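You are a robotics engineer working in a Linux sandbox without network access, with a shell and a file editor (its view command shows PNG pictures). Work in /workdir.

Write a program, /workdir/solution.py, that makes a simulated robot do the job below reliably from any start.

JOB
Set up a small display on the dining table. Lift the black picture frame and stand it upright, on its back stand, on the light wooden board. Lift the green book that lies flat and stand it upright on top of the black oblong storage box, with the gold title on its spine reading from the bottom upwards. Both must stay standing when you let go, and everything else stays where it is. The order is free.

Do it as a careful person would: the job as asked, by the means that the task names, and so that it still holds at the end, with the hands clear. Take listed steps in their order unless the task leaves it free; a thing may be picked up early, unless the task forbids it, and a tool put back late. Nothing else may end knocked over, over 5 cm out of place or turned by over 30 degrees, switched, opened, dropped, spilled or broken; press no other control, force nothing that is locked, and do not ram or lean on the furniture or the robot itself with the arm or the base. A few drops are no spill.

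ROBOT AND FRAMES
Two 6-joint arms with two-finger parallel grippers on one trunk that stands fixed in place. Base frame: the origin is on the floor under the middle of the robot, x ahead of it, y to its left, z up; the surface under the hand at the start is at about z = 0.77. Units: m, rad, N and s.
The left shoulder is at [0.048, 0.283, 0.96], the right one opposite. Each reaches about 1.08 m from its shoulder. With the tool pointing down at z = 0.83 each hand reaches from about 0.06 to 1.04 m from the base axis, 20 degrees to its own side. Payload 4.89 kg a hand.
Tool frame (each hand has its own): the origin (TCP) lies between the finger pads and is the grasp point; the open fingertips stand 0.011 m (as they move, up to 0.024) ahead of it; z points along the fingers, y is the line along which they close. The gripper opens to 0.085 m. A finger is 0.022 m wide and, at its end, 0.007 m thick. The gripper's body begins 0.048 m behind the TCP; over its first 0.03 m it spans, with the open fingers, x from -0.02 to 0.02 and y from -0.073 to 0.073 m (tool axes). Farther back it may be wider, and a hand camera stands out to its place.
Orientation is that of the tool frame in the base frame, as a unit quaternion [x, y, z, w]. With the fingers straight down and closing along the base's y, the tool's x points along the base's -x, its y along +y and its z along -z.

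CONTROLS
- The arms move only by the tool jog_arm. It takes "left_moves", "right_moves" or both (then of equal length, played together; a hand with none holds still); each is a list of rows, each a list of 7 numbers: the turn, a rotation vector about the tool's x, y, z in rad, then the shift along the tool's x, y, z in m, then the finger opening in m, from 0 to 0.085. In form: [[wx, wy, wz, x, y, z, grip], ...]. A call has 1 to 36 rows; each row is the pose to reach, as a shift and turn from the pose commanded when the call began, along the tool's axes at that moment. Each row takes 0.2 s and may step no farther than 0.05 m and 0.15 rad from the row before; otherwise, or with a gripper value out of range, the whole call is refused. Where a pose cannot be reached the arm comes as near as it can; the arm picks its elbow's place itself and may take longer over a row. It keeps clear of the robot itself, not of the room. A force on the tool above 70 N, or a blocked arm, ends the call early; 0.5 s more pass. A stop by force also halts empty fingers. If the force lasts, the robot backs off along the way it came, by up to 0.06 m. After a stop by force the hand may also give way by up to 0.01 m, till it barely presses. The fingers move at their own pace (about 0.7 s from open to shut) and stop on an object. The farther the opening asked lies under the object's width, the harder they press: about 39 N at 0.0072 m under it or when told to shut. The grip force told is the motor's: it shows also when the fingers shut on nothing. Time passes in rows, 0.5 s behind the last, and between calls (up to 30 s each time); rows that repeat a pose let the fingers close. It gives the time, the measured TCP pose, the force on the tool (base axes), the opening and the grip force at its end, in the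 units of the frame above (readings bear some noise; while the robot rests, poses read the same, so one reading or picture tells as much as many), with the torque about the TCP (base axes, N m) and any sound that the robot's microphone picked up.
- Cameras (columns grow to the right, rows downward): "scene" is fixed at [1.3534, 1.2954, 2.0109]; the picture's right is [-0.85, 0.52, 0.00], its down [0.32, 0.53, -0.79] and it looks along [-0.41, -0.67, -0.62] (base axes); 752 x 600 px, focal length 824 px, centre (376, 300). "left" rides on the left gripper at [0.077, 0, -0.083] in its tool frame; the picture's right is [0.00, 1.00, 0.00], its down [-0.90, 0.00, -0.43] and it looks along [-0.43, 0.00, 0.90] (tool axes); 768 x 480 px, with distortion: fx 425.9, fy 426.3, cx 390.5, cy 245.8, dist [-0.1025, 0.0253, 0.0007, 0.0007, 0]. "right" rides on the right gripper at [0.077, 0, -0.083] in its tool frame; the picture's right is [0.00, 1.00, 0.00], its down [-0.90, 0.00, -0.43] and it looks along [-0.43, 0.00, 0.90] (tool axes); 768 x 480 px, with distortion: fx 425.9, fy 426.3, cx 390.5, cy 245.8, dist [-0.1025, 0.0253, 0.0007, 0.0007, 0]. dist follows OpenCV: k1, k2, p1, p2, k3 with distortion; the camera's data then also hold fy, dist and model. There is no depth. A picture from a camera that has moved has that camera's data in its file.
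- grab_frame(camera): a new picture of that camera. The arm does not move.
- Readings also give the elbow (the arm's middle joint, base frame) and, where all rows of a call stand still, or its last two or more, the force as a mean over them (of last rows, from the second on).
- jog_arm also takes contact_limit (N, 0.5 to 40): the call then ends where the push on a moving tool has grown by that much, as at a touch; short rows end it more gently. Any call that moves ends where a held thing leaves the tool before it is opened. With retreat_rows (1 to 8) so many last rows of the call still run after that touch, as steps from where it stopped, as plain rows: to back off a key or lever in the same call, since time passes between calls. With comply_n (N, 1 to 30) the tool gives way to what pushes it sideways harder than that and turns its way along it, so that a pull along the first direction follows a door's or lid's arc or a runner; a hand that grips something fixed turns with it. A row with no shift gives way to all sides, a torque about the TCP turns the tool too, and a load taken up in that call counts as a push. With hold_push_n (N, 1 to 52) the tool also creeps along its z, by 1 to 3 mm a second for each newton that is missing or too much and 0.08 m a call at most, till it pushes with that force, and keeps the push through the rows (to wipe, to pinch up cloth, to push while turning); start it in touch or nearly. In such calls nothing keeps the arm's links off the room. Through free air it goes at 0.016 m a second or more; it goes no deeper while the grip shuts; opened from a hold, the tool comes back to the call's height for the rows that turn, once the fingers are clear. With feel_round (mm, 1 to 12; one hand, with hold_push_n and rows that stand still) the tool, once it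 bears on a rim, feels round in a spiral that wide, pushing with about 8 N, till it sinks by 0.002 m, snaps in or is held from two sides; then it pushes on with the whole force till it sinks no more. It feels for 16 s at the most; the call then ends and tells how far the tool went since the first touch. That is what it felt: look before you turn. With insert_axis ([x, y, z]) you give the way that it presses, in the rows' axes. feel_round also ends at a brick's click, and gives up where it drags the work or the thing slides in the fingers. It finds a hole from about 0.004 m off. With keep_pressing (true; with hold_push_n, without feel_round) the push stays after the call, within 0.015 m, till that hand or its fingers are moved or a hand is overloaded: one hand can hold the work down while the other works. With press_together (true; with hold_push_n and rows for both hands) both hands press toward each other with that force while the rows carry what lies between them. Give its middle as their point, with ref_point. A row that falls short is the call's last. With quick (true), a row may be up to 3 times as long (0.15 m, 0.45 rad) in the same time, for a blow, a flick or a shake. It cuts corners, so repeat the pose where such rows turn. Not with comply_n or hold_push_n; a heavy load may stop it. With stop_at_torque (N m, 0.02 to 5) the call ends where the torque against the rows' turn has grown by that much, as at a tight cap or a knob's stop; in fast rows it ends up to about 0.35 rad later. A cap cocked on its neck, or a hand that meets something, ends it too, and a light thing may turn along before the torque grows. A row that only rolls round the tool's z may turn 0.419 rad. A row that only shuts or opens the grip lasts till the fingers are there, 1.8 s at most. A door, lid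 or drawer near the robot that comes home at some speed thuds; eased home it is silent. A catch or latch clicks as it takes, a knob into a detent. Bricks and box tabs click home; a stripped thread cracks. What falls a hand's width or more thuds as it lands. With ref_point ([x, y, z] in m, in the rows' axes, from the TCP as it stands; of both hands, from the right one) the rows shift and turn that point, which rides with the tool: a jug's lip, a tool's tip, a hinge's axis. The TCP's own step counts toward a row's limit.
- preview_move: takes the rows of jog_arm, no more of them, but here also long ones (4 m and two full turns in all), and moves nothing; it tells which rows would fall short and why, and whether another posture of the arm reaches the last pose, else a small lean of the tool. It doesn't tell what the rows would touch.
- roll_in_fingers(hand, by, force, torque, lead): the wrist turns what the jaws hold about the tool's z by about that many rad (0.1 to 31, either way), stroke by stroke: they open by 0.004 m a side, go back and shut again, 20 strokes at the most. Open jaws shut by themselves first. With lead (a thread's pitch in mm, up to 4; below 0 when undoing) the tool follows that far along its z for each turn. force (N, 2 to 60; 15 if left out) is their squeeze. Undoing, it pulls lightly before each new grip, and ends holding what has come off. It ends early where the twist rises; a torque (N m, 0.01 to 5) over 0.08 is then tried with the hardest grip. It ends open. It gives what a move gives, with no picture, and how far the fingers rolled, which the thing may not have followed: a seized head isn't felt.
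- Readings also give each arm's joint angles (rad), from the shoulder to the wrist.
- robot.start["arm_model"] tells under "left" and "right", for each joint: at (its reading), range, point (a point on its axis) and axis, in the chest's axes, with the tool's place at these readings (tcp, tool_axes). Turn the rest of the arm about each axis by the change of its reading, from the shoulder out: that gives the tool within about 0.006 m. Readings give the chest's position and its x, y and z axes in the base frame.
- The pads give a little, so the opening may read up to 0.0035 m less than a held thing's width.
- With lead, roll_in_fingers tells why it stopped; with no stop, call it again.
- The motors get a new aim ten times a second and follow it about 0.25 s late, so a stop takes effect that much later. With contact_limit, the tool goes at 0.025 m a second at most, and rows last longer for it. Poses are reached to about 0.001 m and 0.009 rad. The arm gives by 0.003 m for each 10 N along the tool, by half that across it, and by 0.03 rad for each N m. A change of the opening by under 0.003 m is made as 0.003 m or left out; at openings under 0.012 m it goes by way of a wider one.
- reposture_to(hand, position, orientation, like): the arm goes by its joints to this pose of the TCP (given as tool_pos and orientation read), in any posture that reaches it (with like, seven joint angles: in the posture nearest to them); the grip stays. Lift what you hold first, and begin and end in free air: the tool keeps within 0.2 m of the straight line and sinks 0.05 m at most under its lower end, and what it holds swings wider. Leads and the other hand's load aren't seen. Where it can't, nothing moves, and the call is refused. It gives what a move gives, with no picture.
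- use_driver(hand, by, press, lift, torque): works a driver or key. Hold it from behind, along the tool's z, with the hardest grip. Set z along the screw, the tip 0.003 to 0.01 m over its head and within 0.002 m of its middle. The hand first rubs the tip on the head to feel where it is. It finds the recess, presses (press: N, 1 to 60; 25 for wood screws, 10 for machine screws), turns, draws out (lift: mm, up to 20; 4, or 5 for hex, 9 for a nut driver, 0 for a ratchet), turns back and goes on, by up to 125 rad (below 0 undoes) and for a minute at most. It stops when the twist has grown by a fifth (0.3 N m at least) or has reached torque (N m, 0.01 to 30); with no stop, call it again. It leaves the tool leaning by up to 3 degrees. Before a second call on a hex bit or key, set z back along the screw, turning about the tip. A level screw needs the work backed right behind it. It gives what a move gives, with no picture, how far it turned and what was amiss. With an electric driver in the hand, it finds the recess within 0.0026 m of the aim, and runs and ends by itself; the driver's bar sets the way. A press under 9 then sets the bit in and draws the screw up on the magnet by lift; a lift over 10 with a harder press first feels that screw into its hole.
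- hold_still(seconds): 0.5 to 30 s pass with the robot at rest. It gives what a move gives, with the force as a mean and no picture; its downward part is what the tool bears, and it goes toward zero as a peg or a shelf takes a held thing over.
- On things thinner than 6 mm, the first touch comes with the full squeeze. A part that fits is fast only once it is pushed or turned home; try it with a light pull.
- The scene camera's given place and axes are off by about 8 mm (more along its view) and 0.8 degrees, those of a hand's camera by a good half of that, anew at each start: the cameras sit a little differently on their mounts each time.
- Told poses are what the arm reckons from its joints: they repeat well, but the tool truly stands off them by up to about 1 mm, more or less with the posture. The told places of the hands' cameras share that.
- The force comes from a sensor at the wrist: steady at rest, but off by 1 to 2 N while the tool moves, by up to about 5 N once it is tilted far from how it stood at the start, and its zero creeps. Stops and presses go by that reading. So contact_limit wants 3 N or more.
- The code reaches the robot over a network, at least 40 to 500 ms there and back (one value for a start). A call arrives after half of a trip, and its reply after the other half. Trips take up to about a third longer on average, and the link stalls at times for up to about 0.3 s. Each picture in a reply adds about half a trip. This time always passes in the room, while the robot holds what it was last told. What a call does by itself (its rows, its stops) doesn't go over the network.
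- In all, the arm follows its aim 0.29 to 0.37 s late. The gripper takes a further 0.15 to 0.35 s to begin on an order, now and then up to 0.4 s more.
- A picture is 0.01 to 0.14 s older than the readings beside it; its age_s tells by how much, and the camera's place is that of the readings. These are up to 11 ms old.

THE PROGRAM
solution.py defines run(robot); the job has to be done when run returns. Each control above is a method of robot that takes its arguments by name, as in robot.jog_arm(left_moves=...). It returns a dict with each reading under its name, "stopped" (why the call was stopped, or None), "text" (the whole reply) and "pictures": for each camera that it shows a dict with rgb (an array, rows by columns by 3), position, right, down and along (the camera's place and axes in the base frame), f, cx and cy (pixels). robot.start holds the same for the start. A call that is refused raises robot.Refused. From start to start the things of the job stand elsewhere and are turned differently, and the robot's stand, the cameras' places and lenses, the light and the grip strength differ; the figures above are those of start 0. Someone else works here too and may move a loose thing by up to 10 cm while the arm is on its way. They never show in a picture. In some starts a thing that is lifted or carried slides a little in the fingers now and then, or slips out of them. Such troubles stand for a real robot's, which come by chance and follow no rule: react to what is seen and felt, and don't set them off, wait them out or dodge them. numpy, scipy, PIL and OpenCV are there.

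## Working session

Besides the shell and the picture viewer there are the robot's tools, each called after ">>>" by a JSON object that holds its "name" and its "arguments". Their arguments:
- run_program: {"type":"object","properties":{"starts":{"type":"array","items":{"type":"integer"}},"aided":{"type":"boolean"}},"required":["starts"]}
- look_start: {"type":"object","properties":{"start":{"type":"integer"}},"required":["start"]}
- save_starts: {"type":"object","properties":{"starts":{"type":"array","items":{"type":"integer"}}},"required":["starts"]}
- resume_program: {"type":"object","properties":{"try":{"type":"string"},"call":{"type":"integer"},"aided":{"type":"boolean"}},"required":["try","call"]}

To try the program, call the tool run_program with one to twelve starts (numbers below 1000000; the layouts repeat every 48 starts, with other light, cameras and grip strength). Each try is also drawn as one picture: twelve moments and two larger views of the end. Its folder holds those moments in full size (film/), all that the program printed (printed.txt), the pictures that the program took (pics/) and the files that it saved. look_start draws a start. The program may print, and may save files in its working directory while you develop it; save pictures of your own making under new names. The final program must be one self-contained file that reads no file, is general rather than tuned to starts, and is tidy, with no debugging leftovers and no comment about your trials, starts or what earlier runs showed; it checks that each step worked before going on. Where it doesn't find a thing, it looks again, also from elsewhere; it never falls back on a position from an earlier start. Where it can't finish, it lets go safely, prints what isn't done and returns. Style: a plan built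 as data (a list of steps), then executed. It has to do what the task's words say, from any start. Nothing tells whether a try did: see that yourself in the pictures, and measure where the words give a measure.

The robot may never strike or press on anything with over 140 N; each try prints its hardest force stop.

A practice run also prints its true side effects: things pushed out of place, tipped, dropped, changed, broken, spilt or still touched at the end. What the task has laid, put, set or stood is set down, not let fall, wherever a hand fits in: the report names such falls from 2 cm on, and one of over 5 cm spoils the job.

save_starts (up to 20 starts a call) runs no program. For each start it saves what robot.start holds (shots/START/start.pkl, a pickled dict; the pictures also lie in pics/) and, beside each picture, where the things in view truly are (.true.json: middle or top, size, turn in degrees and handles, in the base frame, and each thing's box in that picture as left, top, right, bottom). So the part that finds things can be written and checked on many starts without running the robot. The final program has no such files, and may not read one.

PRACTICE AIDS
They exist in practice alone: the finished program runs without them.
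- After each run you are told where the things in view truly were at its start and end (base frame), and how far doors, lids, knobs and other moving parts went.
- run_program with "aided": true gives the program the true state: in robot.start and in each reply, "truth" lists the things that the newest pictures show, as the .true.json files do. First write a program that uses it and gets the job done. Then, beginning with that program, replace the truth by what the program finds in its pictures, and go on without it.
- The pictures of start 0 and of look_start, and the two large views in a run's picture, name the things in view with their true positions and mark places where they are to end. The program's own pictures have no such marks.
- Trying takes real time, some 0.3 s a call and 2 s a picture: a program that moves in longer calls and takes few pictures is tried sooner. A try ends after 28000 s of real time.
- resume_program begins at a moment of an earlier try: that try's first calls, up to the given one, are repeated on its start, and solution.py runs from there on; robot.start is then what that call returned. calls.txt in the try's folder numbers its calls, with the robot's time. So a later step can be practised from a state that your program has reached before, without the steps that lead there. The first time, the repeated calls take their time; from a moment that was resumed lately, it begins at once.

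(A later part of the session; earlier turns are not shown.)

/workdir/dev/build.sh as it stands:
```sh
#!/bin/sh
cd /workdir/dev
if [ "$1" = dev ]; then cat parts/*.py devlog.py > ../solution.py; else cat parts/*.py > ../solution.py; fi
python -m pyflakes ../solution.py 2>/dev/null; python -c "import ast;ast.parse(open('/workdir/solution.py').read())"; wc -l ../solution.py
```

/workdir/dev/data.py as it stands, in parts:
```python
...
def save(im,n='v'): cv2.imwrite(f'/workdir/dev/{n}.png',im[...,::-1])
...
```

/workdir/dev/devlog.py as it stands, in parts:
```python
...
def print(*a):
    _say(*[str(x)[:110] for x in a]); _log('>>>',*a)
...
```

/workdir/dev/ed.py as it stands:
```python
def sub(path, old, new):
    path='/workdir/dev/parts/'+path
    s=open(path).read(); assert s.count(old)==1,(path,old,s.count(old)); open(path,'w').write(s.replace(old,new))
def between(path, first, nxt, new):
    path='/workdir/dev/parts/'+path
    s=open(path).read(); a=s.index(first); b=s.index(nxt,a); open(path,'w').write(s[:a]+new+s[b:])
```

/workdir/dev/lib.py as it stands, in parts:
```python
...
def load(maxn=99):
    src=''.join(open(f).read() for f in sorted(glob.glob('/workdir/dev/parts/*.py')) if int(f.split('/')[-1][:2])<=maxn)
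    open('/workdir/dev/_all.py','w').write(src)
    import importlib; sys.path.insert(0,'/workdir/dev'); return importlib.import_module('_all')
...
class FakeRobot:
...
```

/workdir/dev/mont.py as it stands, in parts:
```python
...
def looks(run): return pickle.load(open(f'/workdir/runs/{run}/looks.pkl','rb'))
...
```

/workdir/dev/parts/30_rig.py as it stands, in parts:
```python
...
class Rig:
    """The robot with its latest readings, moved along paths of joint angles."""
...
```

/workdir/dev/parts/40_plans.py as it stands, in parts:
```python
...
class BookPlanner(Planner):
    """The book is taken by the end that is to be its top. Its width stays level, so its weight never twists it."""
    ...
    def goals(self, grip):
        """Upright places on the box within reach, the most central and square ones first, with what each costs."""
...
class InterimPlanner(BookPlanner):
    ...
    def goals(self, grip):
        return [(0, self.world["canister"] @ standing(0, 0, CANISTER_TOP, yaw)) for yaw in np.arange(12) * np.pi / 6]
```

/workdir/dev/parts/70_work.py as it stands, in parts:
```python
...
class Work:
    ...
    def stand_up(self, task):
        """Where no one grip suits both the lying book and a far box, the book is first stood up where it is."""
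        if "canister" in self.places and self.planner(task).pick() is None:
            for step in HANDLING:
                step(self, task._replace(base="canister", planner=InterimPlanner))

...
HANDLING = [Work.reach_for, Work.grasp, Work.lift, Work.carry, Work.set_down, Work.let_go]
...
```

>>> {"name": "run_program", "arguments": {"starts": [156,157,158,159,160,161,162,163,164,165,166,167], "aided": true}}

```text
start 156: the program ran to its end; ended at 164 s after 104 calls; force stops 0; side effects: none; picture: runs/020_start156/film.png
truly, at the start (base frame, m): standing picture middle [0.752, -0.083, 0.935], turned -137.0 degrees; book middle [0.47, 0.23, 0.933], turned -179.0 degrees; black storage box middle [0.801, 0.381, 0.832], turned -22.0 degrees; tea canister middle [0.47, 0.23, 0.837], turned 180.0 degrees; wooden board middle [0.402, -0.11, 0.78], turned 167.0 degrees
truly, at the end (base frame, m): standing picture middle [0.403, -0.109, 0.955], turned -13.0 degrees; board top [0.402, -0.11, 0.79], turned 167.0 degrees; book middle [0.801, 0.38, 0.995], turned 68.0 degrees; black storage box middle [0.801, 0.381, 0.832], turned -22.0 degrees
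frame (0, 1, 0) slid -0 t 62
book (5, 1) slid 0 t 149
Done: the frame upright on the board.
Done: the book upright on the box.

start 157: the program ran to its end; ended at 174 s after 99 calls; force stops 0; side effects: none; picture: runs/020_start157/film.png
truly, at the start (base frame, m): standing picture middle [0.777, -0.137, 0.935], turned 91.0 degrees; board top [0.51, -0.198, 0.79], turned -38.0 degrees; book middle [0.52, 0.13, 0.933], turned -179.0 degrees; black storage box middle [0.813, 0.212, 0.832], turned -140.0 degrees; wooden board middle [0.51, -0.198, 0.78], turned -38.0 degrees; tea canister middle [0.52, 0.13, 0.837], turned 180.0 degrees
truly, at the end (base frame, m): standing picture middle [0.51, -0.199, 0.955], turned 143.0 degrees; board top [0.51, -0.198, 0.79], turned -38.0 degrees; book middle [0.812, 0.211, 0.995], turned 130.0 degrees; black storage box middle [0.813, 0.212, 0.832], turned -140.0 degrees
frame (5, 1, 0) slid -1 t 57
book (0, 1) slid -3 t 157
Done: the frame upright on the board.
Done: the book upright on the box.

start 158: the program ran to its end; ended at 193 s after 106 calls; force stops 0; side effects: none; picture: runs/020_start158/film.png
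truly, at the start (base frame, m): standing picture middle [0.985, -0.15, 0.935], turned -126.0 degrees; board top [0.53, -0.265, 0.79], turned -163.0 degrees; book middle [0.52, 0.23, 0.933], turned -179.0 degrees; black storage box middle [0.811, 0.3, 0.832], turned -55.0 degrees; tea canister middle [0.52, 0.23, 0.837], turned 180.0 degrees; wooden board middle [0.53, -0.265, 0.78], turned -163.0 degrees
truly, at the end (base frame, m): standing picture middle [0.533, -0.267, 0.955], turned -163.0 degrees; board top [0.53, -0.265, 0.79], turned -163.0 degrees; book middle [0.812, 0.301, 0.995], turned 125.0 degrees; black storage box middle [0.811, 0.3, 0.832], turned -55.0 degrees
frame (-30, 1, 0) slid -1 t 70
book (0, 1) slid -1 t 174
Done: the frame upright on the board.
Done: the book upright on the box.

start 159: the program ran to its end; ended at 255 s after 106 calls; force stops 0; side effects: none; picture: runs/020_start159/film.png
truly, at the start (base frame, m): standing picture middle [0.684, -0.196, 0.935], turned -93.0 degrees; board top [0.481, -0.275, 0.79], turned 90.0 degrees; book middle [0.52, 0.13, 0.933], turned -179.0 degrees; black storage box middle [0.892, 0.175, 0.832], turned 89.0 degrees; tea canister middle [0.52, 0.13, 0.837], turned 180.0 degrees; wooden board middle [0.481, -0.275, 0.78], turned 90.0 degrees
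truly, at the end (base frame, m): standing picture middle [0.482, -0.275, 0.955], turned -90.0 degrees; board top [0.481, -0.275, 0.79], turned 90.0 degrees; book middle [0.892, 0.174, 0.995], turned -91.0 degrees; black storage box middle [0.892, 0.175, 0.832], turned 89.0 degrees
frame (0, 1, 0) slid -2 t 63
book (-15, -1) slid -1 t 228
Done: the frame upright on the board.
Done: the book upright on the box.

start 160: the program ran to its end; ended at 204 s after 117 calls; force stops 0; side effects: none; picture: runs/020_start160/film.png
truly, at the start (base frame, m): standing picture middle [1.086, -0.209, 0.935], turned -6.0 degrees; board top [0.555, -0.363, 0.79], turned 51.0 degrees; book middle [0.52, 0.18, 0.933], turned -179.0 degrees; black storage box middle [0.799, 0.321, 0.832], turned 113.0 degrees; tea canister middle [0.52, 0.18, 0.837], turned 180.0 degrees; wooden board middle [0.555, -0.363, 0.78], turned 51.0 degrees
truly, at the end (base frame, m): standing picture middle [0.555, -0.358, 0.955], turned 51.0 degrees; board top [0.555, -0.363, 0.79], turned 51.0 degrees; book middle [0.799, 0.32, 0.995], turned 113.0 degrees; black storage box middle [0.799, 0.321, 0.832], turned 113.0 degrees
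MOVED frame draw_nearer frame [-167.   18.    0.]
frame (10, 1, 0) slid 1 t 94
book (0, 1) slid 2 t 188
Done: the frame upright on the board.
Done: the book upright on the box.

start 161: the program ran to its end; ended at 239 s after 112 calls; force stops 0; side effects: none; picture: runs/020_start161/film.png
truly, at the start (base frame, m): standing picture middle [1.075, -0.389, 0.935], turned -135.0 degrees; board top [0.501, -0.096, 0.79], turned -48.0 degrees; book middle [0.57, 0.18, 0.933], turned -179.0 degrees; black storage box middle [0.879, 0.294, 0.832], turned 154.0 degrees; tea canister middle [0.57, 0.18, 0.837], turned 180.0 degrees
truly, at the end (base frame, m): standing picture middle [0.502, -0.094, 0.955], turned -48.0 degrees; board top [0.501, -0.096, 0.79], turned -48.0 degrees; book middle [0.88, 0.297, 0.995], turned 64.0 degrees; black storage box middle [0.879, 0.294, 0.832], turned 154.0 degrees
frame (-37, 1, 10) slid -1 t 96
book (10, 1) slid -2 t 219
Done: the frame upright on the board.
Done: the book upright on the box.

start 162: the program ran to its end; ended at 372 s after 202 calls; force stops 0; side effects: none; picture: runs/020_start162/film.png
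truly, at the start (base frame, m): standing picture middle [1.057, -0.3, 0.935], turned -166.0 degrees; board top [0.545, -0.117, 0.79], turned -141.0 degrees; book middle [0.52, 0.18, 0.933], turned -179.0 degrees; black storage box middle [0.835, 0.328, 0.832], turned -174.0 degrees; tea canister middle [0.52, 0.18, 0.837], turned -180.0 degrees
truly, at the end (base frame, m): standing picture middle [0.545, -0.116, 0.955], turned 39.0 degrees; board top [0.545, -0.117, 0.79], turned -141.0 degrees; book middle [0.834, 0.328, 0.995], turned 97.0 degrees; black storage box middle [0.835, 0.328, 0.832], turned -174.0 degrees
frame: the frame has slid toward the fingertips
frame: the frame has slid toward the fingertips
MOVED frame carry frame [  2.  -4. -20.]
frame: the frame has slid toward the fingertips
frame (-15, 1, 0) slid 7 t 248
book (0, 1) slid 3 t 353
Done: the frame upright on the board.
Done: the book upright on the box.

start 163: the program ran to its end; ended at 176 s after 98 calls; force stops 0; side effects: none; picture: runs/020_start163/film.png
truly, at the start (base frame, m): standing picture middle [0.845, -0.14, 0.935], turned -116.0 degrees; board top [0.52, -0.277, 0.79], turned -121.0 degrees; book middle [0.52, 0.18, 0.933], turned -179.0 degrees; black storage box middle [0.789, 0.211, 0.832], turned -154.0 degrees; tea canister middle [0.52, 0.18, 0.837], turned 180.0 degrees; wooden board middle [0.52, -0.277, 0.78], turned -121.0 degrees
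truly, at the end (base frame, m): standing picture middle [0.522, -0.277, 0.955], turned -121.0 degrees; board top [0.52, -0.277, 0.79], turned -121.0 degrees; book middle [0.79, 0.212, 0.995], turned 116.0 degrees; black storage box middle [0.789, 0.211, 0.832], turned -154.0 degrees
frame (0, 1, 0) slid -1 t 57
book (0, 1) slid -0 t 156
Done: the frame upright on the board.
Done: the book upright on the box.

start 164: the program ran to its end; ended at 166 s after 106 calls; force stops 0; side effects: none; picture: runs/020_start164/film.png
truly, at the start (base frame, m): standing picture middle [0.885, -0.344, 0.935], turned -87.0 degrees; board top [0.46, -0.083, 0.79], turned 163.0 degrees; book middle [0.57, 0.18, 0.933], turned -179.0 degrees; black storage box middle [0.912, 0.253, 0.832], turned -72.0 degrees; tea canister middle [0.57, 0.18, 0.837], turned 180.0 degrees
truly, at the end (base frame, m): standing picture middle [0.461, -0.084, 0.955], turned -16.0 degrees; board top [0.46, -0.083, 0.79], turned 163.0 degrees; book middle [0.912, 0.251, 0.995], turned -147.0 degrees; black storage box middle [0.912, 0.253, 0.832], turned -72.0 degrees
frame (0, 1, 0) slid -0 t 61
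book (-22, 1) slid -1 t 151
Done: the frame upright on the board.
Done: the book upright on the box.

start 165: the program ran to its end; ended at 167 s after 104 calls; force stops 0; side effects: none; picture: runs/020_start165/film.png
truly, at the start (base frame, m): standing picture middle [0.933, -0.316, 0.935], turned 102.0 degrees; board top [0.544, -0.25, 0.79], turned 136.0 degrees; book middle [0.52, 0.18, 0.933], turned -179.0 degrees; black storage box middle [0.86, 0.074, 0.832], turned -180.0 degrees; tea canister middle [0.52, 0.18, 0.837], turned -180.0 degrees; wooden board middle [0.544, -0.25, 0.78], turned 136.0 degrees
truly, at the end (base frame, m): standing picture middle [0.544, -0.253, 0.955], turned 136.0 degrees; board top [0.544, -0.25, 0.79], turned 136.0 degrees; book middle [0.838, 0.075, 0.995], turned -120.0 degrees; black storage box middle [0.86, 0.074, 0.832], turned 180.0 degrees
frame (0, 1, 26) slid 0 t 60
book (-10, 1) slid -2 t 151
Done: the frame upright on the board.
Done: the book upright on the box.

start 166: the program ran to its end; ended at 174 s after 106 calls; force stops 0; side effects: none; picture: runs/020_start166/film.png
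truly, at the start (base frame, m): standing picture middle [0.913, -0.298, 0.935], turned 32.0 degrees; board top [0.501, -0.094, 0.79], turned -24.0 degrees; book middle [0.52, 0.18, 0.933], turned -179.0 degrees; black storage box middle [0.926, 0.195, 0.832], turned 42.0 degrees; tea canister middle [0.52, 0.18, 0.837], turned -180.0 degrees
truly, at the end (base frame, m): standing picture middle [0.502, -0.093, 0.955], turned -24.0 degrees; board top [0.501, -0.094, 0.79], turned -24.0 degrees; book middle [0.868, 0.143, 0.995], turned -139.0 degrees; black storage box middle [0.926, 0.195, 0.832], turned 42.0 degrees
frame (15, 1, 0) slid -2 t 62
book (-10, 1) slid -2 t 156
Done: the frame upright on the board.
Done: the book upright on the box.

start 167: the program ran to its end; ended at 195 s after 107 calls; force stops 0; side effects: none; picture: runs/020_start167/film.png
truly, at the start (base frame, m): standing picture middle [0.749, -0.362, 0.935], turned -75.0 degrees; board top [0.406, -0.072, 0.79], turned -60.0 degrees; book middle [0.47, 0.23, 0.933], turned -179.0 degrees; black storage box middle [0.85, 0.377, 0.832], turned 101.0 degrees; tea canister middle [0.47, 0.23, 0.837], turned 180.0 degrees; wooden board middle [0.406, -0.072, 0.78], turned -60.0 degrees
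truly, at the end (base frame, m): standing picture middle [0.406, -0.071, 0.955], turned -60.0 degrees; board top [0.406, -0.072, 0.79], turned -60.0 degrees; book middle [0.852, 0.375, 0.995], turned 100.0 degrees; black storage box middle [0.85, 0.377, 0.832], turned 101.0 degrees
frame (0, 1, 0) slid -1 t 66
book (5, 1) slid -1 t 179
Done: the frame upright on the board.
Done: the book upright on the box.
```

>>> {"name": "run_program", "arguments": {"starts": [168,169,170,171,172,173,174,175,176,177,178,179], "aided": true}}

```text
start 168: the program ran to its end; ended at 195 s after 108 calls; force stops 0; side effects: none; picture: runs/021_start168/film.png
truly, at the start (base frame, m): standing picture middle [1.047, -0.061, 0.935], turned -80.0 degrees; board top [0.575, -0.337, 0.79], turned 99.0 degrees; book middle [0.52, 0.23, 0.933], turned -179.0 degrees; black storage box middle [0.856, 0.31, 0.832], turned -47.0 degrees; tea canister middle [0.52, 0.23, 0.837], turned 180.0 degrees; wooden board middle [0.575, -0.337, 0.78], turned 99.0 degrees
truly, at the end (base frame, m): standing picture middle [0.577, -0.337, 0.955], turned -82.0 degrees; board top [0.575, -0.337, 0.79], turned 99.0 degrees; book middle [0.856, 0.31, 0.995], turned 43.0 degrees; black storage box middle [0.856, 0.31, 0.832], turned -47.0 degrees
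frame (-10, 1, 34) slid -0 t 64
book (5, 1) slid 0 t 178
Done: the frame upright on the board.
Done: the book upright on the box.

start 169: the program ran to its end; ended at 214 s after 107 calls; force stops 0; side effects: none; picture: runs/021_start169/film.png
truly, at the start (base frame, m): standing picture middle [0.765, -0.471, 0.935], turned -161.0 degrees; board top [0.484, -0.173, 0.79], turned 44.0 degrees; book middle [0.47, 0.13, 0.933], turned -179.0 degrees; black storage box middle [0.851, 0.234, 0.832], turned 16.0 degrees; tea canister middle [0.47, 0.13, 0.837], turned 180.0 degrees; wooden board middle [0.484, -0.173, 0.78], turned 44.0 degrees
truly, at the end (base frame, m): standing picture middle [0.484, -0.176, 0.955], turned -136.0 degrees; board top [0.484, -0.173, 0.79], turned 44.0 degrees; book middle [0.852, 0.233, 0.995], turned -165.0 degrees; black storage box middle [0.851, 0.234, 0.832], turned 16.0 degrees
frame (0, 1, 0) slid -2 t 70
book (-5, 1) slid 15 t 194
Done: the frame upright on the board.
Done: the book upright on the box.

start 170: the program ran to its end; ended at 263 s after 123 calls; force stops 0; side effects: none; picture: runs/021_start170/film.png
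truly, at the start (base frame, m): standing picture middle [0.773, -0.429, 0.935], turned -151.0 degrees; board top [0.521, -0.086, 0.79], turned 76.0 degrees; book middle [0.57, 0.18, 0.933], turned -179.0 degrees; black storage box middle [0.966, 0.295, 0.832], turned -54.0 degrees; tea canister middle [0.57, 0.18, 0.837], turned 180.0 degrees; wooden board middle [0.521, -0.086, 0.78], turned 76.0 degrees
truly, at the end (base frame, m): standing picture middle [0.524, -0.087, 0.955], turned -104.0 degrees; board top [0.521, -0.086, 0.79], turned 76.0 degrees; book middle [0.966, 0.296, 0.995], turned -144.0 degrees; black storage box middle [0.966, 0.295, 0.832], turned -54.0 degrees
frame (0, 1, 0) slid 0 t 68
book (-37, 1) slid -2 t 239
Done: the frame upright on the board.
Done: the book upright on the box.

start 171: the program ran to its end; ended at 203 s after 106 calls; force stops 0; side effects: none; picture: runs/021_start171/film.png
truly, at the start (base frame, m): standing picture middle [0.929, -0.136, 0.935], turned -12.0 degrees; board top [0.444, -0.237, 0.79], turned -90.0 degrees; book middle [0.52, 0.23, 0.933], turned -179.0 degrees; black storage box middle [0.886, 0.316, 0.832], turned -14.0 degrees; tea canister middle [0.52, 0.23, 0.837], turned 180.0 degrees; wooden board middle [0.444, -0.237, 0.78], turned -90.0 degrees
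truly, at the end (base frame, m): standing picture middle [0.446, -0.236, 0.955], turned -90.0 degrees; board top [0.444, -0.237, 0.79], turned -90.0 degrees; book middle [0.886, 0.316, 0.995], turned 76.0 degrees; black storage box middle [0.886, 0.316, 0.832], turned -14.0 degrees
frame (15, 1, 0) slid 2 t 72
book (10, 1) slid -1 t 186
Done: the frame upright on the board.
Done: the book upright on the box.

start 172: the program ran to its end; ended at 194 s after 103 calls; force stops 0; side effects: none; picture: runs/021_start172/film.png
truly, at the start (base frame, m): standing picture middle [0.81, -0.383, 0.935], turned -114.0 degrees; board top [0.461, -0.206, 0.79], turned -110.0 degrees; book middle [0.47, 0.13, 0.933], turned -179.0 degrees; black storage box middle [0.802, 0.19, 0.832], turned 74.0 degrees; tea canister middle [0.47, 0.13, 0.837], turned 180.0 degrees; wooden board middle [0.461, -0.206, 0.78], turned -110.0 degrees
truly, at the end (base frame, m): standing picture middle [0.463, -0.208, 0.955], turned -110.0 degrees; board top [0.461, -0.206, 0.79], turned -110.0 degrees; book middle [0.801, 0.192, 0.995], turned 74.0 degrees; black storage box middle [0.802, 0.19, 0.832], turned 74.0 degrees
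frame (0, 1, 0) slid -0 t 67
book (0, -1) slid -4 t 174
Done: the frame upright on the board.
Done: the book upright on the box.

start 173: the program ran to its end; ended at 157 s after 102 calls; force stops 0; side effects: none; picture: runs/021_start173/film.png
truly, at the start (base frame, m): standing picture middle [0.797, -0.348, 0.935], turned -83.0 degrees; board top [0.492, -0.369, 0.79], turned 176.0 degrees; book middle [0.52, 0.18, 0.933], turned -179.0 degrees; black storage box middle [0.866, 0.31, 0.832], turned -156.0 degrees; tea canister middle [0.52, 0.18, 0.837], turned 180.0 degrees; wooden board middle [0.492, -0.369, 0.78], turned 176.0 degrees
truly, at the end (base frame, m): standing picture middle [0.492, -0.367, 0.955], turned -3.0 degrees; board top [0.492, -0.369, 0.79], turned 176.0 degrees; book middle [0.866, 0.309, 0.995], turned 113.0 degrees; black storage box middle [0.866, 0.31, 0.832], turned -156.0 degrees
frame (0, 1, 0) slid 0 t 56
book (5, 1) slid -0 t 143
Done: the frame upright on the board.
Done: the book upright on the box.

start 174: the program ran to its end; ended at 158 s after 102 calls; force stops 0; side effects: none; picture: runs/021_start174/film.png
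truly, at the start (base frame, m): standing picture middle [0.767, -0.294, 0.935], turned -37.0 degrees; board top [0.402, -0.109, 0.79], turned -161.0 degrees; book middle [0.52, 0.23, 0.933], turned -179.0 degrees; black storage box middle [0.834, 0.402, 0.832], turned 177.0 degrees; tea canister middle [0.52, 0.23, 0.837], turned -180.0 degrees; wooden board middle [0.402, -0.109, 0.78], turned -161.0 degrees
truly, at the end (base frame, m): standing picture middle [0.404, -0.108, 0.955], turned 18.0 degrees; board top [0.402, -0.109, 0.79], turned -161.0 degrees; book middle [0.833, 0.402, 0.995], turned 72.0 degrees; black storage box middle [0.834, 0.402, 0.832], turned 177.0 degrees
frame (0, 1, 0) slid -2 t 53
book (0, 1) slid 15 t 142
Done: the frame upright on the board.
Done: the book upright on the box.

start 175: the program ran to its end; ended at 259 s after 142 calls; force stops 0; side effects: none; picture: runs/021_start175/film.png
truly, at the start (base frame, m): standing picture middle [0.903, -0.375, 0.935], turned -145.0 degrees; board top [0.482, -0.339, 0.79], turned 97.0 degrees; book middle [0.52, 0.18, 0.933], turned -179.0 degrees; black storage box middle [0.833, 0.263, 0.832], turned 20.0 degrees; tea canister middle [0.52, 0.18, 0.837], turned -180.0 degrees; wooden board middle [0.482, -0.339, 0.78], turned 97.0 degrees
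truly, at the end (base frame, m): standing picture middle [0.484, -0.341, 0.955], turned -84.0 degrees; board top [0.482, -0.339, 0.79], turned 97.0 degrees; book middle [0.832, 0.264, 0.995], turned 109.0 degrees; black storage box middle [0.833, 0.263, 0.832], turned 20.0 degrees
frame: the frame has slid toward the fingertips
frame (0, 1, 0) slid 5 t 110
book (0, 1) slid 14 t 236
Done: the frame upright on the board.
Done: the book upright on the box.

start 176: the program ran to its end; ended at 179 s after 102 calls; force stops 0; side effects: none; picture: runs/021_start176/film.png
truly, at the start (base frame, m): standing picture middle [0.755, -0.113, 0.935], turned 166.0 degrees; board top [0.603, -0.408, 0.79], turned -34.0 degrees; book middle [0.52, 0.13, 0.933], turned -179.0 degrees; black storage box middle [0.805, 0.233, 0.832], turned 76.0 degrees; tea canister middle [0.52, 0.13, 0.837], turned 180.0 degrees; wooden board middle [0.603, -0.408, 0.78], turned -34.0 degrees
truly, at the end (base frame, m): standing picture middle [0.602, -0.408, 0.955], turned 146.0 degrees; book middle [0.805, 0.233, 0.995], turned 77.0 degrees; black storage box middle [0.805, 0.233, 0.832], turned 76.0 degrees
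frame (0, 1, 0) slid 1 t 60
book (0, 1) slid -3 t 161
Done: the frame upright on the board.
Done: the book upright on the box.

start 177: the program ran to its end; ended at 169 s after 102 calls; force stops 0; side effects: none; picture: runs/021_start177/film.png
truly, at the start (base frame, m): standing picture middle [0.839, -0.253, 0.935], turned -94.0 degrees; board top [0.547, -0.209, 0.79], turned 106.0 degrees; book middle [0.57, 0.23, 0.933], turned -179.0 degrees; black storage box middle [0.828, 0.278, 0.832], turned 150.0 degrees; tea canister middle [0.57, 0.23, 0.837], turned 180.0 degrees
truly, at the end (base frame, m): standing picture middle [0.549, -0.21, 0.955], turned -74.0 degrees; board top [0.547, -0.209, 0.79], turned 106.0 degrees; book middle [0.827, 0.279, 0.995], turned 60.0 degrees; black storage box middle [0.828, 0.278, 0.832], turned 150.0 degrees
frame (0, 1, 0) slid 2 t 58
book (0, 1) slid 9 t 155
Done: the frame upright on the board.
Done: the book upright on the box.

start 178: the program ran to its end; ended at 184 s after 104 calls; force stops 0; side effects: none; picture: runs/021_start178/film.png
truly, at the start (base frame, m): standing picture middle [0.855, -0.34, 0.935], turned 88.0 degrees; board top [0.56, -0.309, 0.79], turned 54.0 degrees; book middle [0.52, 0.18, 0.933], turned -179.0 degrees; black storage box middle [0.851, 0.237, 0.832], turned -114.0 degrees; tea canister middle [0.52, 0.18, 0.837], turned 180.0 degrees; wooden board middle [0.56, -0.309, 0.78], turned 54.0 degrees
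truly, at the end (base frame, m): standing picture middle [0.559, -0.305, 0.955], turned 54.0 degrees; board top [0.56, -0.309, 0.79], turned 54.0 degrees; book middle [0.85, 0.239, 0.995], turned 67.0 degrees; black storage box middle [0.851, 0.237, 0.832], turned -114.0 degrees
frame (0, 1, 10) slid -1 t 61
book (5, 1) slid -3 t 168
Done: the frame upright on the board.
Done: the book upright on the box.

start 179: the program ran to its end; ended at 227 s after 137 calls; force stops 0; side effects: none; picture: runs/021_start179/film.png
truly, at the start (base frame, m): standing picture middle [0.9, -0.076, 0.935], turned 113.0 degrees; board top [0.442, -0.13, 0.79], turned 168.0 degrees; book middle [0.52, 0.18, 0.933], turned -179.0 degrees; black storage box middle [0.83, 0.261, 0.832], turned -6.0 degrees; tea canister middle [0.52, 0.18, 0.837], turned 180.0 degrees; wooden board middle [0.442, -0.13, 0.78], turned 168.0 degrees
truly, at the end (base frame, m): standing picture middle [0.443, -0.13, 0.955], turned 169.0 degrees; board top [0.442, -0.13, 0.79], turned 168.0 degrees; book middle [0.829, 0.259, 0.995], turned 84.0 degrees; black storage box middle [0.83, 0.261, 0.832], turned -6.0 degrees
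frame: the frame has slid toward the fingertips
frame (0, 1, 0) slid 8 t 107
book (0, 1) slid 13 t 212
Done: the frame upright on the board.
Done: the book upright on the box.
```

```bash
cd /workdir/dev; python - <<'EOF'
from ed import *
between('70_work.py','    def stand_up(self, task):','    def reach_for','''    def stand_up(self, task):
        """Where no one grip suits both the lying book and the box's middle, the book is first stood up in place."""
        if "canister" not in self.places or self.places["book"][2, 2] > 0.5:
            return
        planner, interim = self.planner(task), task._replace(base="canister", planner=InterimPlanner)
        pick = planner.pick()
        if (pick is None or planner.goals(pick.grip)[0][0] > 0.06) and self.planner(interim).pick() is not None:
            for step in HANDLING:
                step(self, interim)

''')
EOF
./build.sh dev; cat > t11.py <<'EOF'
import sys; sys.path.insert(0,'/workdir/dev')
from lib import *
m=load(70)
for d in sorted(glob.glob('../runs/019_*')+glob.glob('../runs/020_*')+glob.glob('../runs/021_*')):
    L=pickle.load(open(d+'/looks.pkl','rb'))
    l=[l for l in L if l['tag']=='book reach_for'][0]
    rig=m.Rig(FakeRobot(int(d.split('start')[1])%48)); rig.reading=l['reading']
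    P=m.BookPlanner(rig,l['places'],'left','book'); t=time.time(); p=P.pick()
    print(d,None if p is None else (p.key,round(P.goals(p.grip)[0][0],3)),'%.1f'%(time.time()-t),flush=True)
EOF
export OMP_NUM_THREADS=1 OPENBLAS_NUM_THREADS=1; timeout 560 python t11.py
```

```text
1631 ../solution.py
../runs/019_start144 ((10, 1), np.float64(0.0)) 2.2
../runs/019_start145 ((-15, 1), np.float64(0.0)) 2.3
../runs/019_start146 ((-5, 1), np.float64(0.0)) 1.4
../runs/019_start147 ((5, 1), np.float64(0.0)) 1.7
../runs/019_start148 ((-22, 1), np.float64(0.0)) 1.5
../runs/019_start149 ((0, 1), np.float64(0.0)) 2.1
../runs/019_start150 ((0, 1), np.float64(0.0)) 2.6
../runs/019_start151 ((10, 1), np.float64(0.001)) 1.7
../runs/019_start152 ((5, 1), np.float64(0.0)) 2.8
../runs/019_start153 ((0, -1), np.float64(0.0)) 1.7
../runs/019_start154 ((-10, 1), np.float64(0.0)) 1.3
../runs/019_start155 ((0, 1), np.float64(0.0)) 1.4
../runs/020_start156 ((5, 1), np.float64(0.0)) 2.3
../runs/020_start157 ((0, 1), np.float64(0.0)) 3.2
../runs/020_start158 ((0, 1), np.float64(0.0)) 1.0
../runs/020_start159 ((-15, -1), np.float64(0.0)) 2.7
../runs/020_start160 ((0, 1), np.float64(0.0)) 1.7
../runs/020_start161 ((10, 1), np.float64(0.0)) 3.0
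../runs/020_start162 ((0, 1), np.float64(0.0)) 1.6
../runs/020_start163 ((0, 1), np.float64(0.0)) 2.3
../runs/020_start164 ((-22, 1), np.float64(0.0)) 3.8
../runs/020_start165 ((-10, 1), np.float64(0.031)) 3.2
../runs/020_start166 ((-10, 1), np.float64(0.075)) 4.0
../runs/020_start167 ((5, 1), np.float64(0.0)) 4.0
../runs/021_start168 ((5, 1), np.float64(0.0)) 1.8
../runs/021_start169 ((-5, 1), np.float64(0.0)) 3.8
../runs/021_start170 ((-37, 1), np.float64(0.0)) 3.4
../runs/021_start171 ((10, 1), np.float64(0.0)) 2.7
../runs/021_start172 ((0, -1), np.float64(0.0)) 2.0
../runs/021_start173 ((5, 1), np.float64(0.0)) 1.7
../runs/021_start174 ((0, 1), np.float64(0.0)) 2.1
../runs/021_start175 ((0, 1), np.float64(0.0)) 2.0
../runs/021_start176 ((0, 1), np.float64(0.0)) 1.4
../runs/021_start177 ((0, 1), np.float64(0.0)) 2.6
../runs/021_start178 ((5, 1), np.float64(0.0)) 1.7
../runs/021_start179 ((0, 1), np.float64(0.0)) 2.4
```

>>> {"name": "run_program", "arguments": {"starts": [214,262,310], "aided": true}}

```text
start 214: the program ran to its end; ended at 209 s after 141 calls; force stops 0; side effects: none; picture: runs/022_start214/film.png
truly, at the start (base frame, m): standing picture middle [0.913, -0.298, 0.935], turned 32.0 degrees; board top [0.501, -0.094, 0.79], turned -24.0 degrees; book middle [0.52, 0.18, 0.933], turned -179.0 degrees; black storage box middle [0.926, 0.195, 0.832], turned 42.0 degrees; tea canister middle [0.52, 0.18, 0.837], turned 180.0 degrees; wooden board middle [0.501, -0.094, 0.78], turned -24.0 degrees
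truly, at the end (base frame, m): standing picture middle [0.502, -0.092, 0.955], turned -24.0 degrees; board top [0.501, -0.094, 0.79], turned -24.0 degrees; book middle [0.925, 0.196, 0.995], turned 117.0 degrees; black storage box middle [0.926, 0.195, 0.832], turned 42.0 degrees
frame (15, 1, 0) slid 6 t 62
book (30, -1) slid 10 t 193
Done: the frame upright on the board.
Done: the book upright on the box.

start 262: the program ran to its end; ended at 210 s after 137 calls; force stops 0; side effects: none; picture: runs/022_start262/film.png
truly, at the start (base frame, m): standing picture middle [0.913, -0.298, 0.935], turned 32.0 degrees; board top [0.501, -0.094, 0.79], turned -24.0 degrees; book middle [0.52, 0.18, 0.933], turned -179.0 degrees; black storage box middle [0.926, 0.195, 0.832], turned 42.0 degrees; tea canister middle [0.52, 0.18, 0.837], turned 180.0 degrees
truly, at the end (base frame, m): standing picture middle [0.502, -0.093, 0.955], turned -24.0 degrees; board top [0.501, -0.094, 0.79], turned -24.0 degrees; book middle [0.925, 0.194, 0.995], turned 117.0 degrees; black storage box middle [0.926, 0.195, 0.832], turned 42.0 degrees
frame (15, 1, 0) slid 1 t 62
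book (30, -1) slid 0 t 193
Done: the frame upright on the board.
Done: the book upright on the box.

start 310: the program ran to its end; ended at 221 s after 137 calls; force stops 0; side effects: none; picture: runs/022_start310/film.png
truly, at the start (base frame, m): standing picture middle [0.913, -0.298, 0.935], turned 32.0 degrees; board top [0.501, -0.094, 0.79], turned -24.0 degrees; book middle [0.52, 0.18, 0.933], turned -179.0 degrees; black storage box middle [0.926, 0.195, 0.832], turned 42.0 degrees; tea canister middle [0.52, 0.18, 0.837], turned 180.0 degrees; wooden board middle [0.501, -0.094, 0.78], turned -24.0 degrees
truly, at the end (base frame, m): standing picture middle [0.502, -0.091, 0.955], turned -24.0 degrees; board top [0.501, -0.094, 0.79], turned -24.0 degrees; book middle [0.926, 0.196, 0.995], turned 117.0 degrees; black storage box middle [0.926, 0.195, 0.832], turned 42.0 degrees
frame (15, 1, 0) slid 0 t 65
book (30, -1) slid -0 t 203
Done: the frame upright on the board.
Done: the book upright on the box.
```

```bash
cd /workdir; dev/build.sh; grep -n -i -E "truth|open\(|pickle|debug|trial|start [0-9]|TODO" solution.py; awk 'length>120{print FNR": "length}' solution.py; python - <<'EOF'
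import ast,re
s=open('/workdir/solution.py').read(); t=ast.parse(s)
names=set()
for n in ast.walk(t):
    if isinstance(n,(ast.FunctionDef,ast.ClassDef)): names.add(n.name)
    if isinstance(n,ast.Name) and isinstance(n.ctx,ast.Store): names.add(n.id)
    if isinstance(n,ast.Attribute) and isinstance(n.ctx,ast.Store): names.add(n.attr)
print([n for n in names if len(re.findall(r'\b'+n+r'\b',s))<2])
EOF
cp solution.py dev/final_v1.py
```

```text
1562 ../solution.py
[]
```

>>> {"name": "run_program", "arguments": {"starts": [36,37,38,39,40,41,42,43,44,45,46,47]}}

```text
start 36: the program ran to its end; ended at 183 s after 105 calls; force stops 0; side effects: none; picture: runs/023_start36/film.png
truly, at the start (base frame, m): standing picture middle [0.884, -0.247, 0.935], turned 83.0 degrees; board top [0.4, -0.138, 0.79], turned 59.0 degrees; book middle [0.52, 0.18, 0.933], turned -179.0 degrees; black storage box middle [0.832, 0.309, 0.832], turned 31.0 degrees; tea canister middle [0.52, 0.18, 0.837], turned 180.0 degrees; wooden board middle [0.4, -0.138, 0.78], turned 59.0 degrees
truly, at the end (base frame, m): standing picture middle [0.401, -0.136, 0.955], turned 59.0 degrees; board top [0.4, -0.138, 0.79], turned 59.0 degrees; book middle [0.832, 0.31, 0.995], turned 121.0 degrees; black storage box middle [0.832, 0.309, 0.832], turned 31.0 degrees
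Done: the frame upright on the board.
Done: the book upright on the box.

start 37: the program ran to its end; ended at 185 s after 106 calls; force stops 0; side effects: none; picture: runs/023_start37/film.png
truly, at the start (base frame, m): standing picture middle [0.929, -0.373, 0.935], turned -42.0 degrees; board top [0.512, -0.112, 0.79], turned -8.0 degrees; book middle [0.52, 0.18, 0.933], turned -179.0 degrees; black storage box middle [0.858, 0.228, 0.832], turned 47.0 degrees; tea canister middle [0.52, 0.18, 0.837], turned -180.0 degrees; wooden board middle [0.512, -0.112, 0.78], turned -8.0 degrees
truly, at the end (base frame, m): standing picture middle [0.513, -0.111, 0.955], turned -7.0 degrees; board top [0.512, -0.112, 0.79], turned -8.0 degrees; book middle [0.858, 0.228, 0.995], turned -133.0 degrees; black storage box middle [0.858, 0.228, 0.832], turned 47.0 degrees
Done: the frame upright on the board.
Done: the book upright on the box.

start 38: the program ran to its end; ended at 178 s after 103 calls; force stops 0; side effects: none; picture: runs/023_start38/film.png
truly, at the start (base frame, m): standing picture middle [0.985, -0.327, 0.935], turned -54.0 degrees; board top [0.689, -0.253, 0.79], turned -71.0 degrees; book middle [0.47, 0.13, 0.933], turned -179.0 degrees; black storage box middle [0.829, 0.204, 0.832], turned 21.0 degrees; tea canister middle [0.47, 0.13, 0.837], turned 180.0 degrees; wooden board middle [0.689, -0.253, 0.78], turned -71.0 degrees
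truly, at the end (base frame, m): standing picture middle [0.69, -0.254, 0.955], turned -72.0 degrees; board top [0.689, -0.253, 0.79], turned -71.0 degrees; book middle [0.822, 0.202, 0.995], turned -159.0 degrees; black storage box middle [0.829, 0.204, 0.832], turned 21.0 degrees
Done: the frame upright on the board.
Done: the book upright on the box.

start 39: the program ran to its end; ended at 185 s after 106 calls; force stops 0; side effects: none; picture: runs/023_start39/film.png
truly, at the start (base frame, m): standing picture middle [0.957, -0.476, 0.935], turned 36.0 degrees; board top [0.509, -0.312, 0.79], turned 30.0 degrees; book middle [0.57, 0.13, 0.933], turned -179.0 degrees; black storage box middle [0.811, 0.304, 0.832], turned 174.0 degrees; tea canister middle [0.57, 0.13, 0.837], turned 180.0 degrees
truly, at the end (base frame, m): standing picture middle [0.511, -0.31, 0.955], turned 31.0 degrees; board top [0.509, -0.312, 0.79], turned 30.0 degrees; book middle [0.81, 0.306, 0.995], turned 174.0 degrees; black storage box middle [0.811, 0.304, 0.832], turned 174.0 degrees
Done: the frame upright on the board.
Done: the book upright on the box.

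start 40: the program ran to its end; ended at 162 s after 102 calls; force stops 0; side effects: none; picture: runs/023_start40/film.png
truly, at the start (base frame, m): standing picture middle [0.926, -0.201, 0.935], turned 60.0 degrees; board top [0.595, -0.249, 0.79], turned -99.0 degrees; book middle [0.47, 0.18, 0.933], turned -179.0 degrees; black storage box middle [0.83, 0.202, 0.832], turned -142.0 degrees; wooden board middle [0.595, -0.249, 0.78], turned -99.0 degrees; tea canister middle [0.47, 0.18, 0.837], turned 180.0 degrees
truly, at the end (base frame, m): standing picture middle [0.597, -0.247, 0.955], turned 81.0 degrees; board top [0.595, -0.249, 0.79], turned -99.0 degrees; book middle [0.83, 0.201, 0.995], turned -142.0 degrees; black storage box middle [0.83, 0.202, 0.832], turned -142.0 degrees
Done: the frame upright on the board.
Done: the book upright on the box.

start 41: the program ran to its end; ended at 211 s after 142 calls; force stops 0; side effects: none; picture: runs/023_start41/film.png
truly, at the start (base frame, m): standing picture middle [0.716, -0.051, 0.935], turned 178.0 degrees; board top [0.422, -0.1, 0.79], turned -92.0 degrees; book middle [0.47, 0.23, 0.933], turned -179.0 degrees; black storage box middle [0.875, 0.296, 0.832], turned -170.0 degrees; tea canister middle [0.47, 0.23, 0.837], turned -180.0 degrees; wooden board middle [0.422, -0.1, 0.78], turned -92.0 degrees
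truly, at the end (base frame, m): standing picture middle [0.421, -0.095, 0.955], turned 88.0 degrees; board top [0.422, -0.1, 0.79], turned -92.0 degrees; book middle [0.877, 0.298, 0.995], turned 100.0 degrees; black storage box middle [0.875, 0.296, 0.832], turned -170.0 degrees
frame: the frame has slid toward the fingertips
Done: the frame upright on the board.
Done: the book upright on the box.

start 42: the program ran to its end; ended at 155 s after 102 calls; force stops 0; side effects: none; picture: runs/023_start42/film.png
truly, at the start (base frame, m): standing picture middle [0.917, -0.387, 0.935], turned -108.0 degrees; board top [0.568, -0.367, 0.79], turned -48.0 degrees; book middle [0.47, 0.18, 0.933], turned -179.0 degrees; black storage box middle [0.802, 0.303, 0.832], turned -80.0 degrees; tea canister middle [0.47, 0.18, 0.837], turned 180.0 degrees
truly, at the end (base frame, m): standing picture middle [0.569, -0.366, 0.955], turned -47.0 degrees; board top [0.568, -0.367, 0.79], turned -48.0 degrees; book middle [0.803, 0.306, 0.995], turned 100.0 degrees; black storage box middle [0.802, 0.303, 0.832], turned -80.0 degrees
Done: the frame upright on the board.
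Done: the book upright on the box.

start 43: the program ran to its end; ended at 189 s after 106 calls; force stops 0; side effects: none; picture: runs/023_start43/film.png
truly, at the start (base frame, m): standing picture middle [0.787, -0.405, 0.935], turned -151.0 degrees; board top [0.408, -0.347, 0.79], turned 66.0 degrees; book middle [0.47, 0.13, 0.933], turned -179.0 degrees; black storage box middle [0.827, 0.216, 0.832], turned -164.0 degrees; tea canister middle [0.47, 0.13, 0.837], turned 180.0 degrees; wooden board middle [0.408, -0.347, 0.78], turned 66.0 degrees
truly, at the end (base frame, m): standing picture middle [0.412, -0.343, 0.955], turned -114.0 degrees; board top [0.408, -0.347, 0.79], turned 66.0 degrees; book middle [0.828, 0.215, 0.995], turned -164.0 degrees; black storage box middle [0.827, 0.216, 0.832], turned -164.0 degrees
Done: the frame upright on the board.
Done: the book upright on the box.

start 44: the program ran to its end; ended at 209 s after 116 calls; force stops 0; side effects: none; picture: runs/023_start44/film.png
truly, at the start (base frame, m): standing picture middle [1.041, -0.15, 0.935], turned -47.0 degrees; board top [0.588, -0.242, 0.79], turned -146.0 degrees; book middle [0.57, 0.18, 0.933], turned -179.0 degrees; black storage box middle [0.967, 0.204, 0.832], turned -170.0 degrees; wooden board middle [0.588, -0.242, 0.78], turned -146.0 degrees; tea canister middle [0.57, 0.18, 0.837], turned 180.0 degrees
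truly, at the end (base frame, m): standing picture middle [0.589, -0.245, 0.955], turned -147.0 degrees; board top [0.588, -0.242, 0.79], turned -146.0 degrees; book middle [0.967, 0.206, 0.995], turned -140.0 degrees; black storage box middle [0.967, 0.204, 0.832], turned -170.0 degrees
Done: the frame upright on the board.
Done: the book upright on the box.

start 45: the program ran to its end; ended at 161 s after 104 calls; force stops 0; side effects: none; picture: runs/023_start45/film.png
truly, at the start (base frame, m): standing picture middle [0.921, -0.405, 0.935], turned 97.0 degrees; board top [0.537, -0.257, 0.79], turned 20.0 degrees; book middle [0.52, 0.18, 0.933], turned -179.0 degrees; black storage box middle [0.809, 0.271, 0.832], turned 86.0 degrees; tea canister middle [0.52, 0.18, 0.837], turned 180.0 degrees
truly, at the end (base frame, m): standing picture middle [0.537, -0.258, 0.955], turned 20.0 degrees; board top [0.537, -0.257, 0.79], turned 20.0 degrees; book middle [0.807, 0.271, 0.995], turned 86.0 degrees; black storage box middle [0.809, 0.271, 0.832], turned 86.0 degrees
Done: the frame upright on the board.
Done: the book upright on the box.

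start 46: the program ran to its end; ended at 234 s after 127 calls; force stops 0; side effects: none; picture: runs/023_start46/film.png
truly, at the start (base frame, m): standing picture middle [1.087, -0.269, 0.935], turned 37.0 degrees; board top [0.435, -0.064, 0.79], turned 20.0 degrees; book middle [0.52, 0.18, 0.933], turned -179.0 degrees; black storage box middle [0.772, 0.324, 0.832], turned -179.0 degrees; tea canister middle [0.52, 0.18, 0.837], turned 180.0 degrees; wooden board middle [0.435, -0.064, 0.78], turned 20.0 degrees
truly, at the end (base frame, m): standing picture middle [0.437, -0.063, 0.955], turned 20.0 degrees; board top [0.435, -0.064, 0.79], turned 20.0 degrees; book middle [0.771, 0.324, 0.995], turned 90.0 degrees; black storage box middle [0.772, 0.324, 0.832], turned -179.0 degrees
Done: the frame upright on the board.
Done: the book upright on the box.

start 47: the program ran to its end; ended at 194 s after 103 calls; force stops 0; side effects: none; picture: runs/023_start47/film.png
truly, at the start (base frame, m): standing picture middle [0.934, -0.346, 0.935], turned -52.0 degrees; board top [0.514, -0.276, 0.79], turned 33.0 degrees; book middle [0.52, 0.13, 0.933], turned -179.0 degrees; black storage box middle [0.868, 0.224, 0.832], turned 27.0 degrees; tea canister middle [0.52, 0.13, 0.837], turned -180.0 degrees; wooden board middle [0.514, -0.276, 0.78], turned 33.0 degrees
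truly, at the end (base frame, m): standing picture middle [0.513, -0.273, 0.955], turned 33.0 degrees; board top [0.514, -0.276, 0.79], turned 33.0 degrees; book middle [0.851, 0.215, 0.995], turned -153.0 degrees; black storage box middle [0.868, 0.224, 0.832], turned 27.0 degrees
Done: the frame upright on the board.
Done: the book upright on the box.
```

```bash
cd /workdir; cat runs/023_start36/calls.txt | cut -c1-140 | sed -n 40,75p; python - <<'EOF'
from PIL import Image, ImageDraw
import glob
W=None
for k,s in enumerate(range(36,48)):
    im=Image.open(sorted(glob.glob(f'runs/023_start{s}/film/*.png'))[-1]).convert('RGB'); im=im.resize((470,int(470*im.height/im.width)),Image.LANCZOS)
    if W is None: W=Image.new('RGB',(4*470,3*im.height))
    ImageDraw.Draw(im).text((4,4),str(s),fill=(255,255,0)); W.paste(im,(470*(k%4),im.height*(k//4)))
W.save('dev/v.png')
EOF
```

```text
40 70.8 s grab_frame
41 71.1 s grab_frame
42 76.6 s jog_arm
43 79.2 s jog_arm
44 79.4 s grab_frame
45 79.6 s grab_frame
46 79.9 s grab_frame
47 86.4 s jog_arm
48 88.2 s jog_arm
49 88.3 s grab_frame
50 88.6 s grab_frame
51 88.9 s grab_frame
52 92.3 s jog_arm
53 94.3 s jog_arm
54 94.5 s grab_frame
55 94.8 s grab_frame
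56 95.0 s grab_frame
57 98.9 s jog_arm
58 99.0 s grab_frame
59 99.3 s grab_frame
60 99.5 s grab_frame
61 109.3 s jog_arm
62 110.7 s reposture_to
63 114.5 s jog_arm
64 114.7 s grab_frame
65 114.9 s grab_frame
66 115.2 s grab_frame
67 121.0 s jog_arm
68 121.1 s grab_frame
69 121.4 s grab_frame
70 121.7 s grab_frame
71 128.8 s jog_arm
72 129.0 s grab_frame
73 129.3 s grab_frame
74 129.5 s grab_frame
75 133.8 s jog_arm
```

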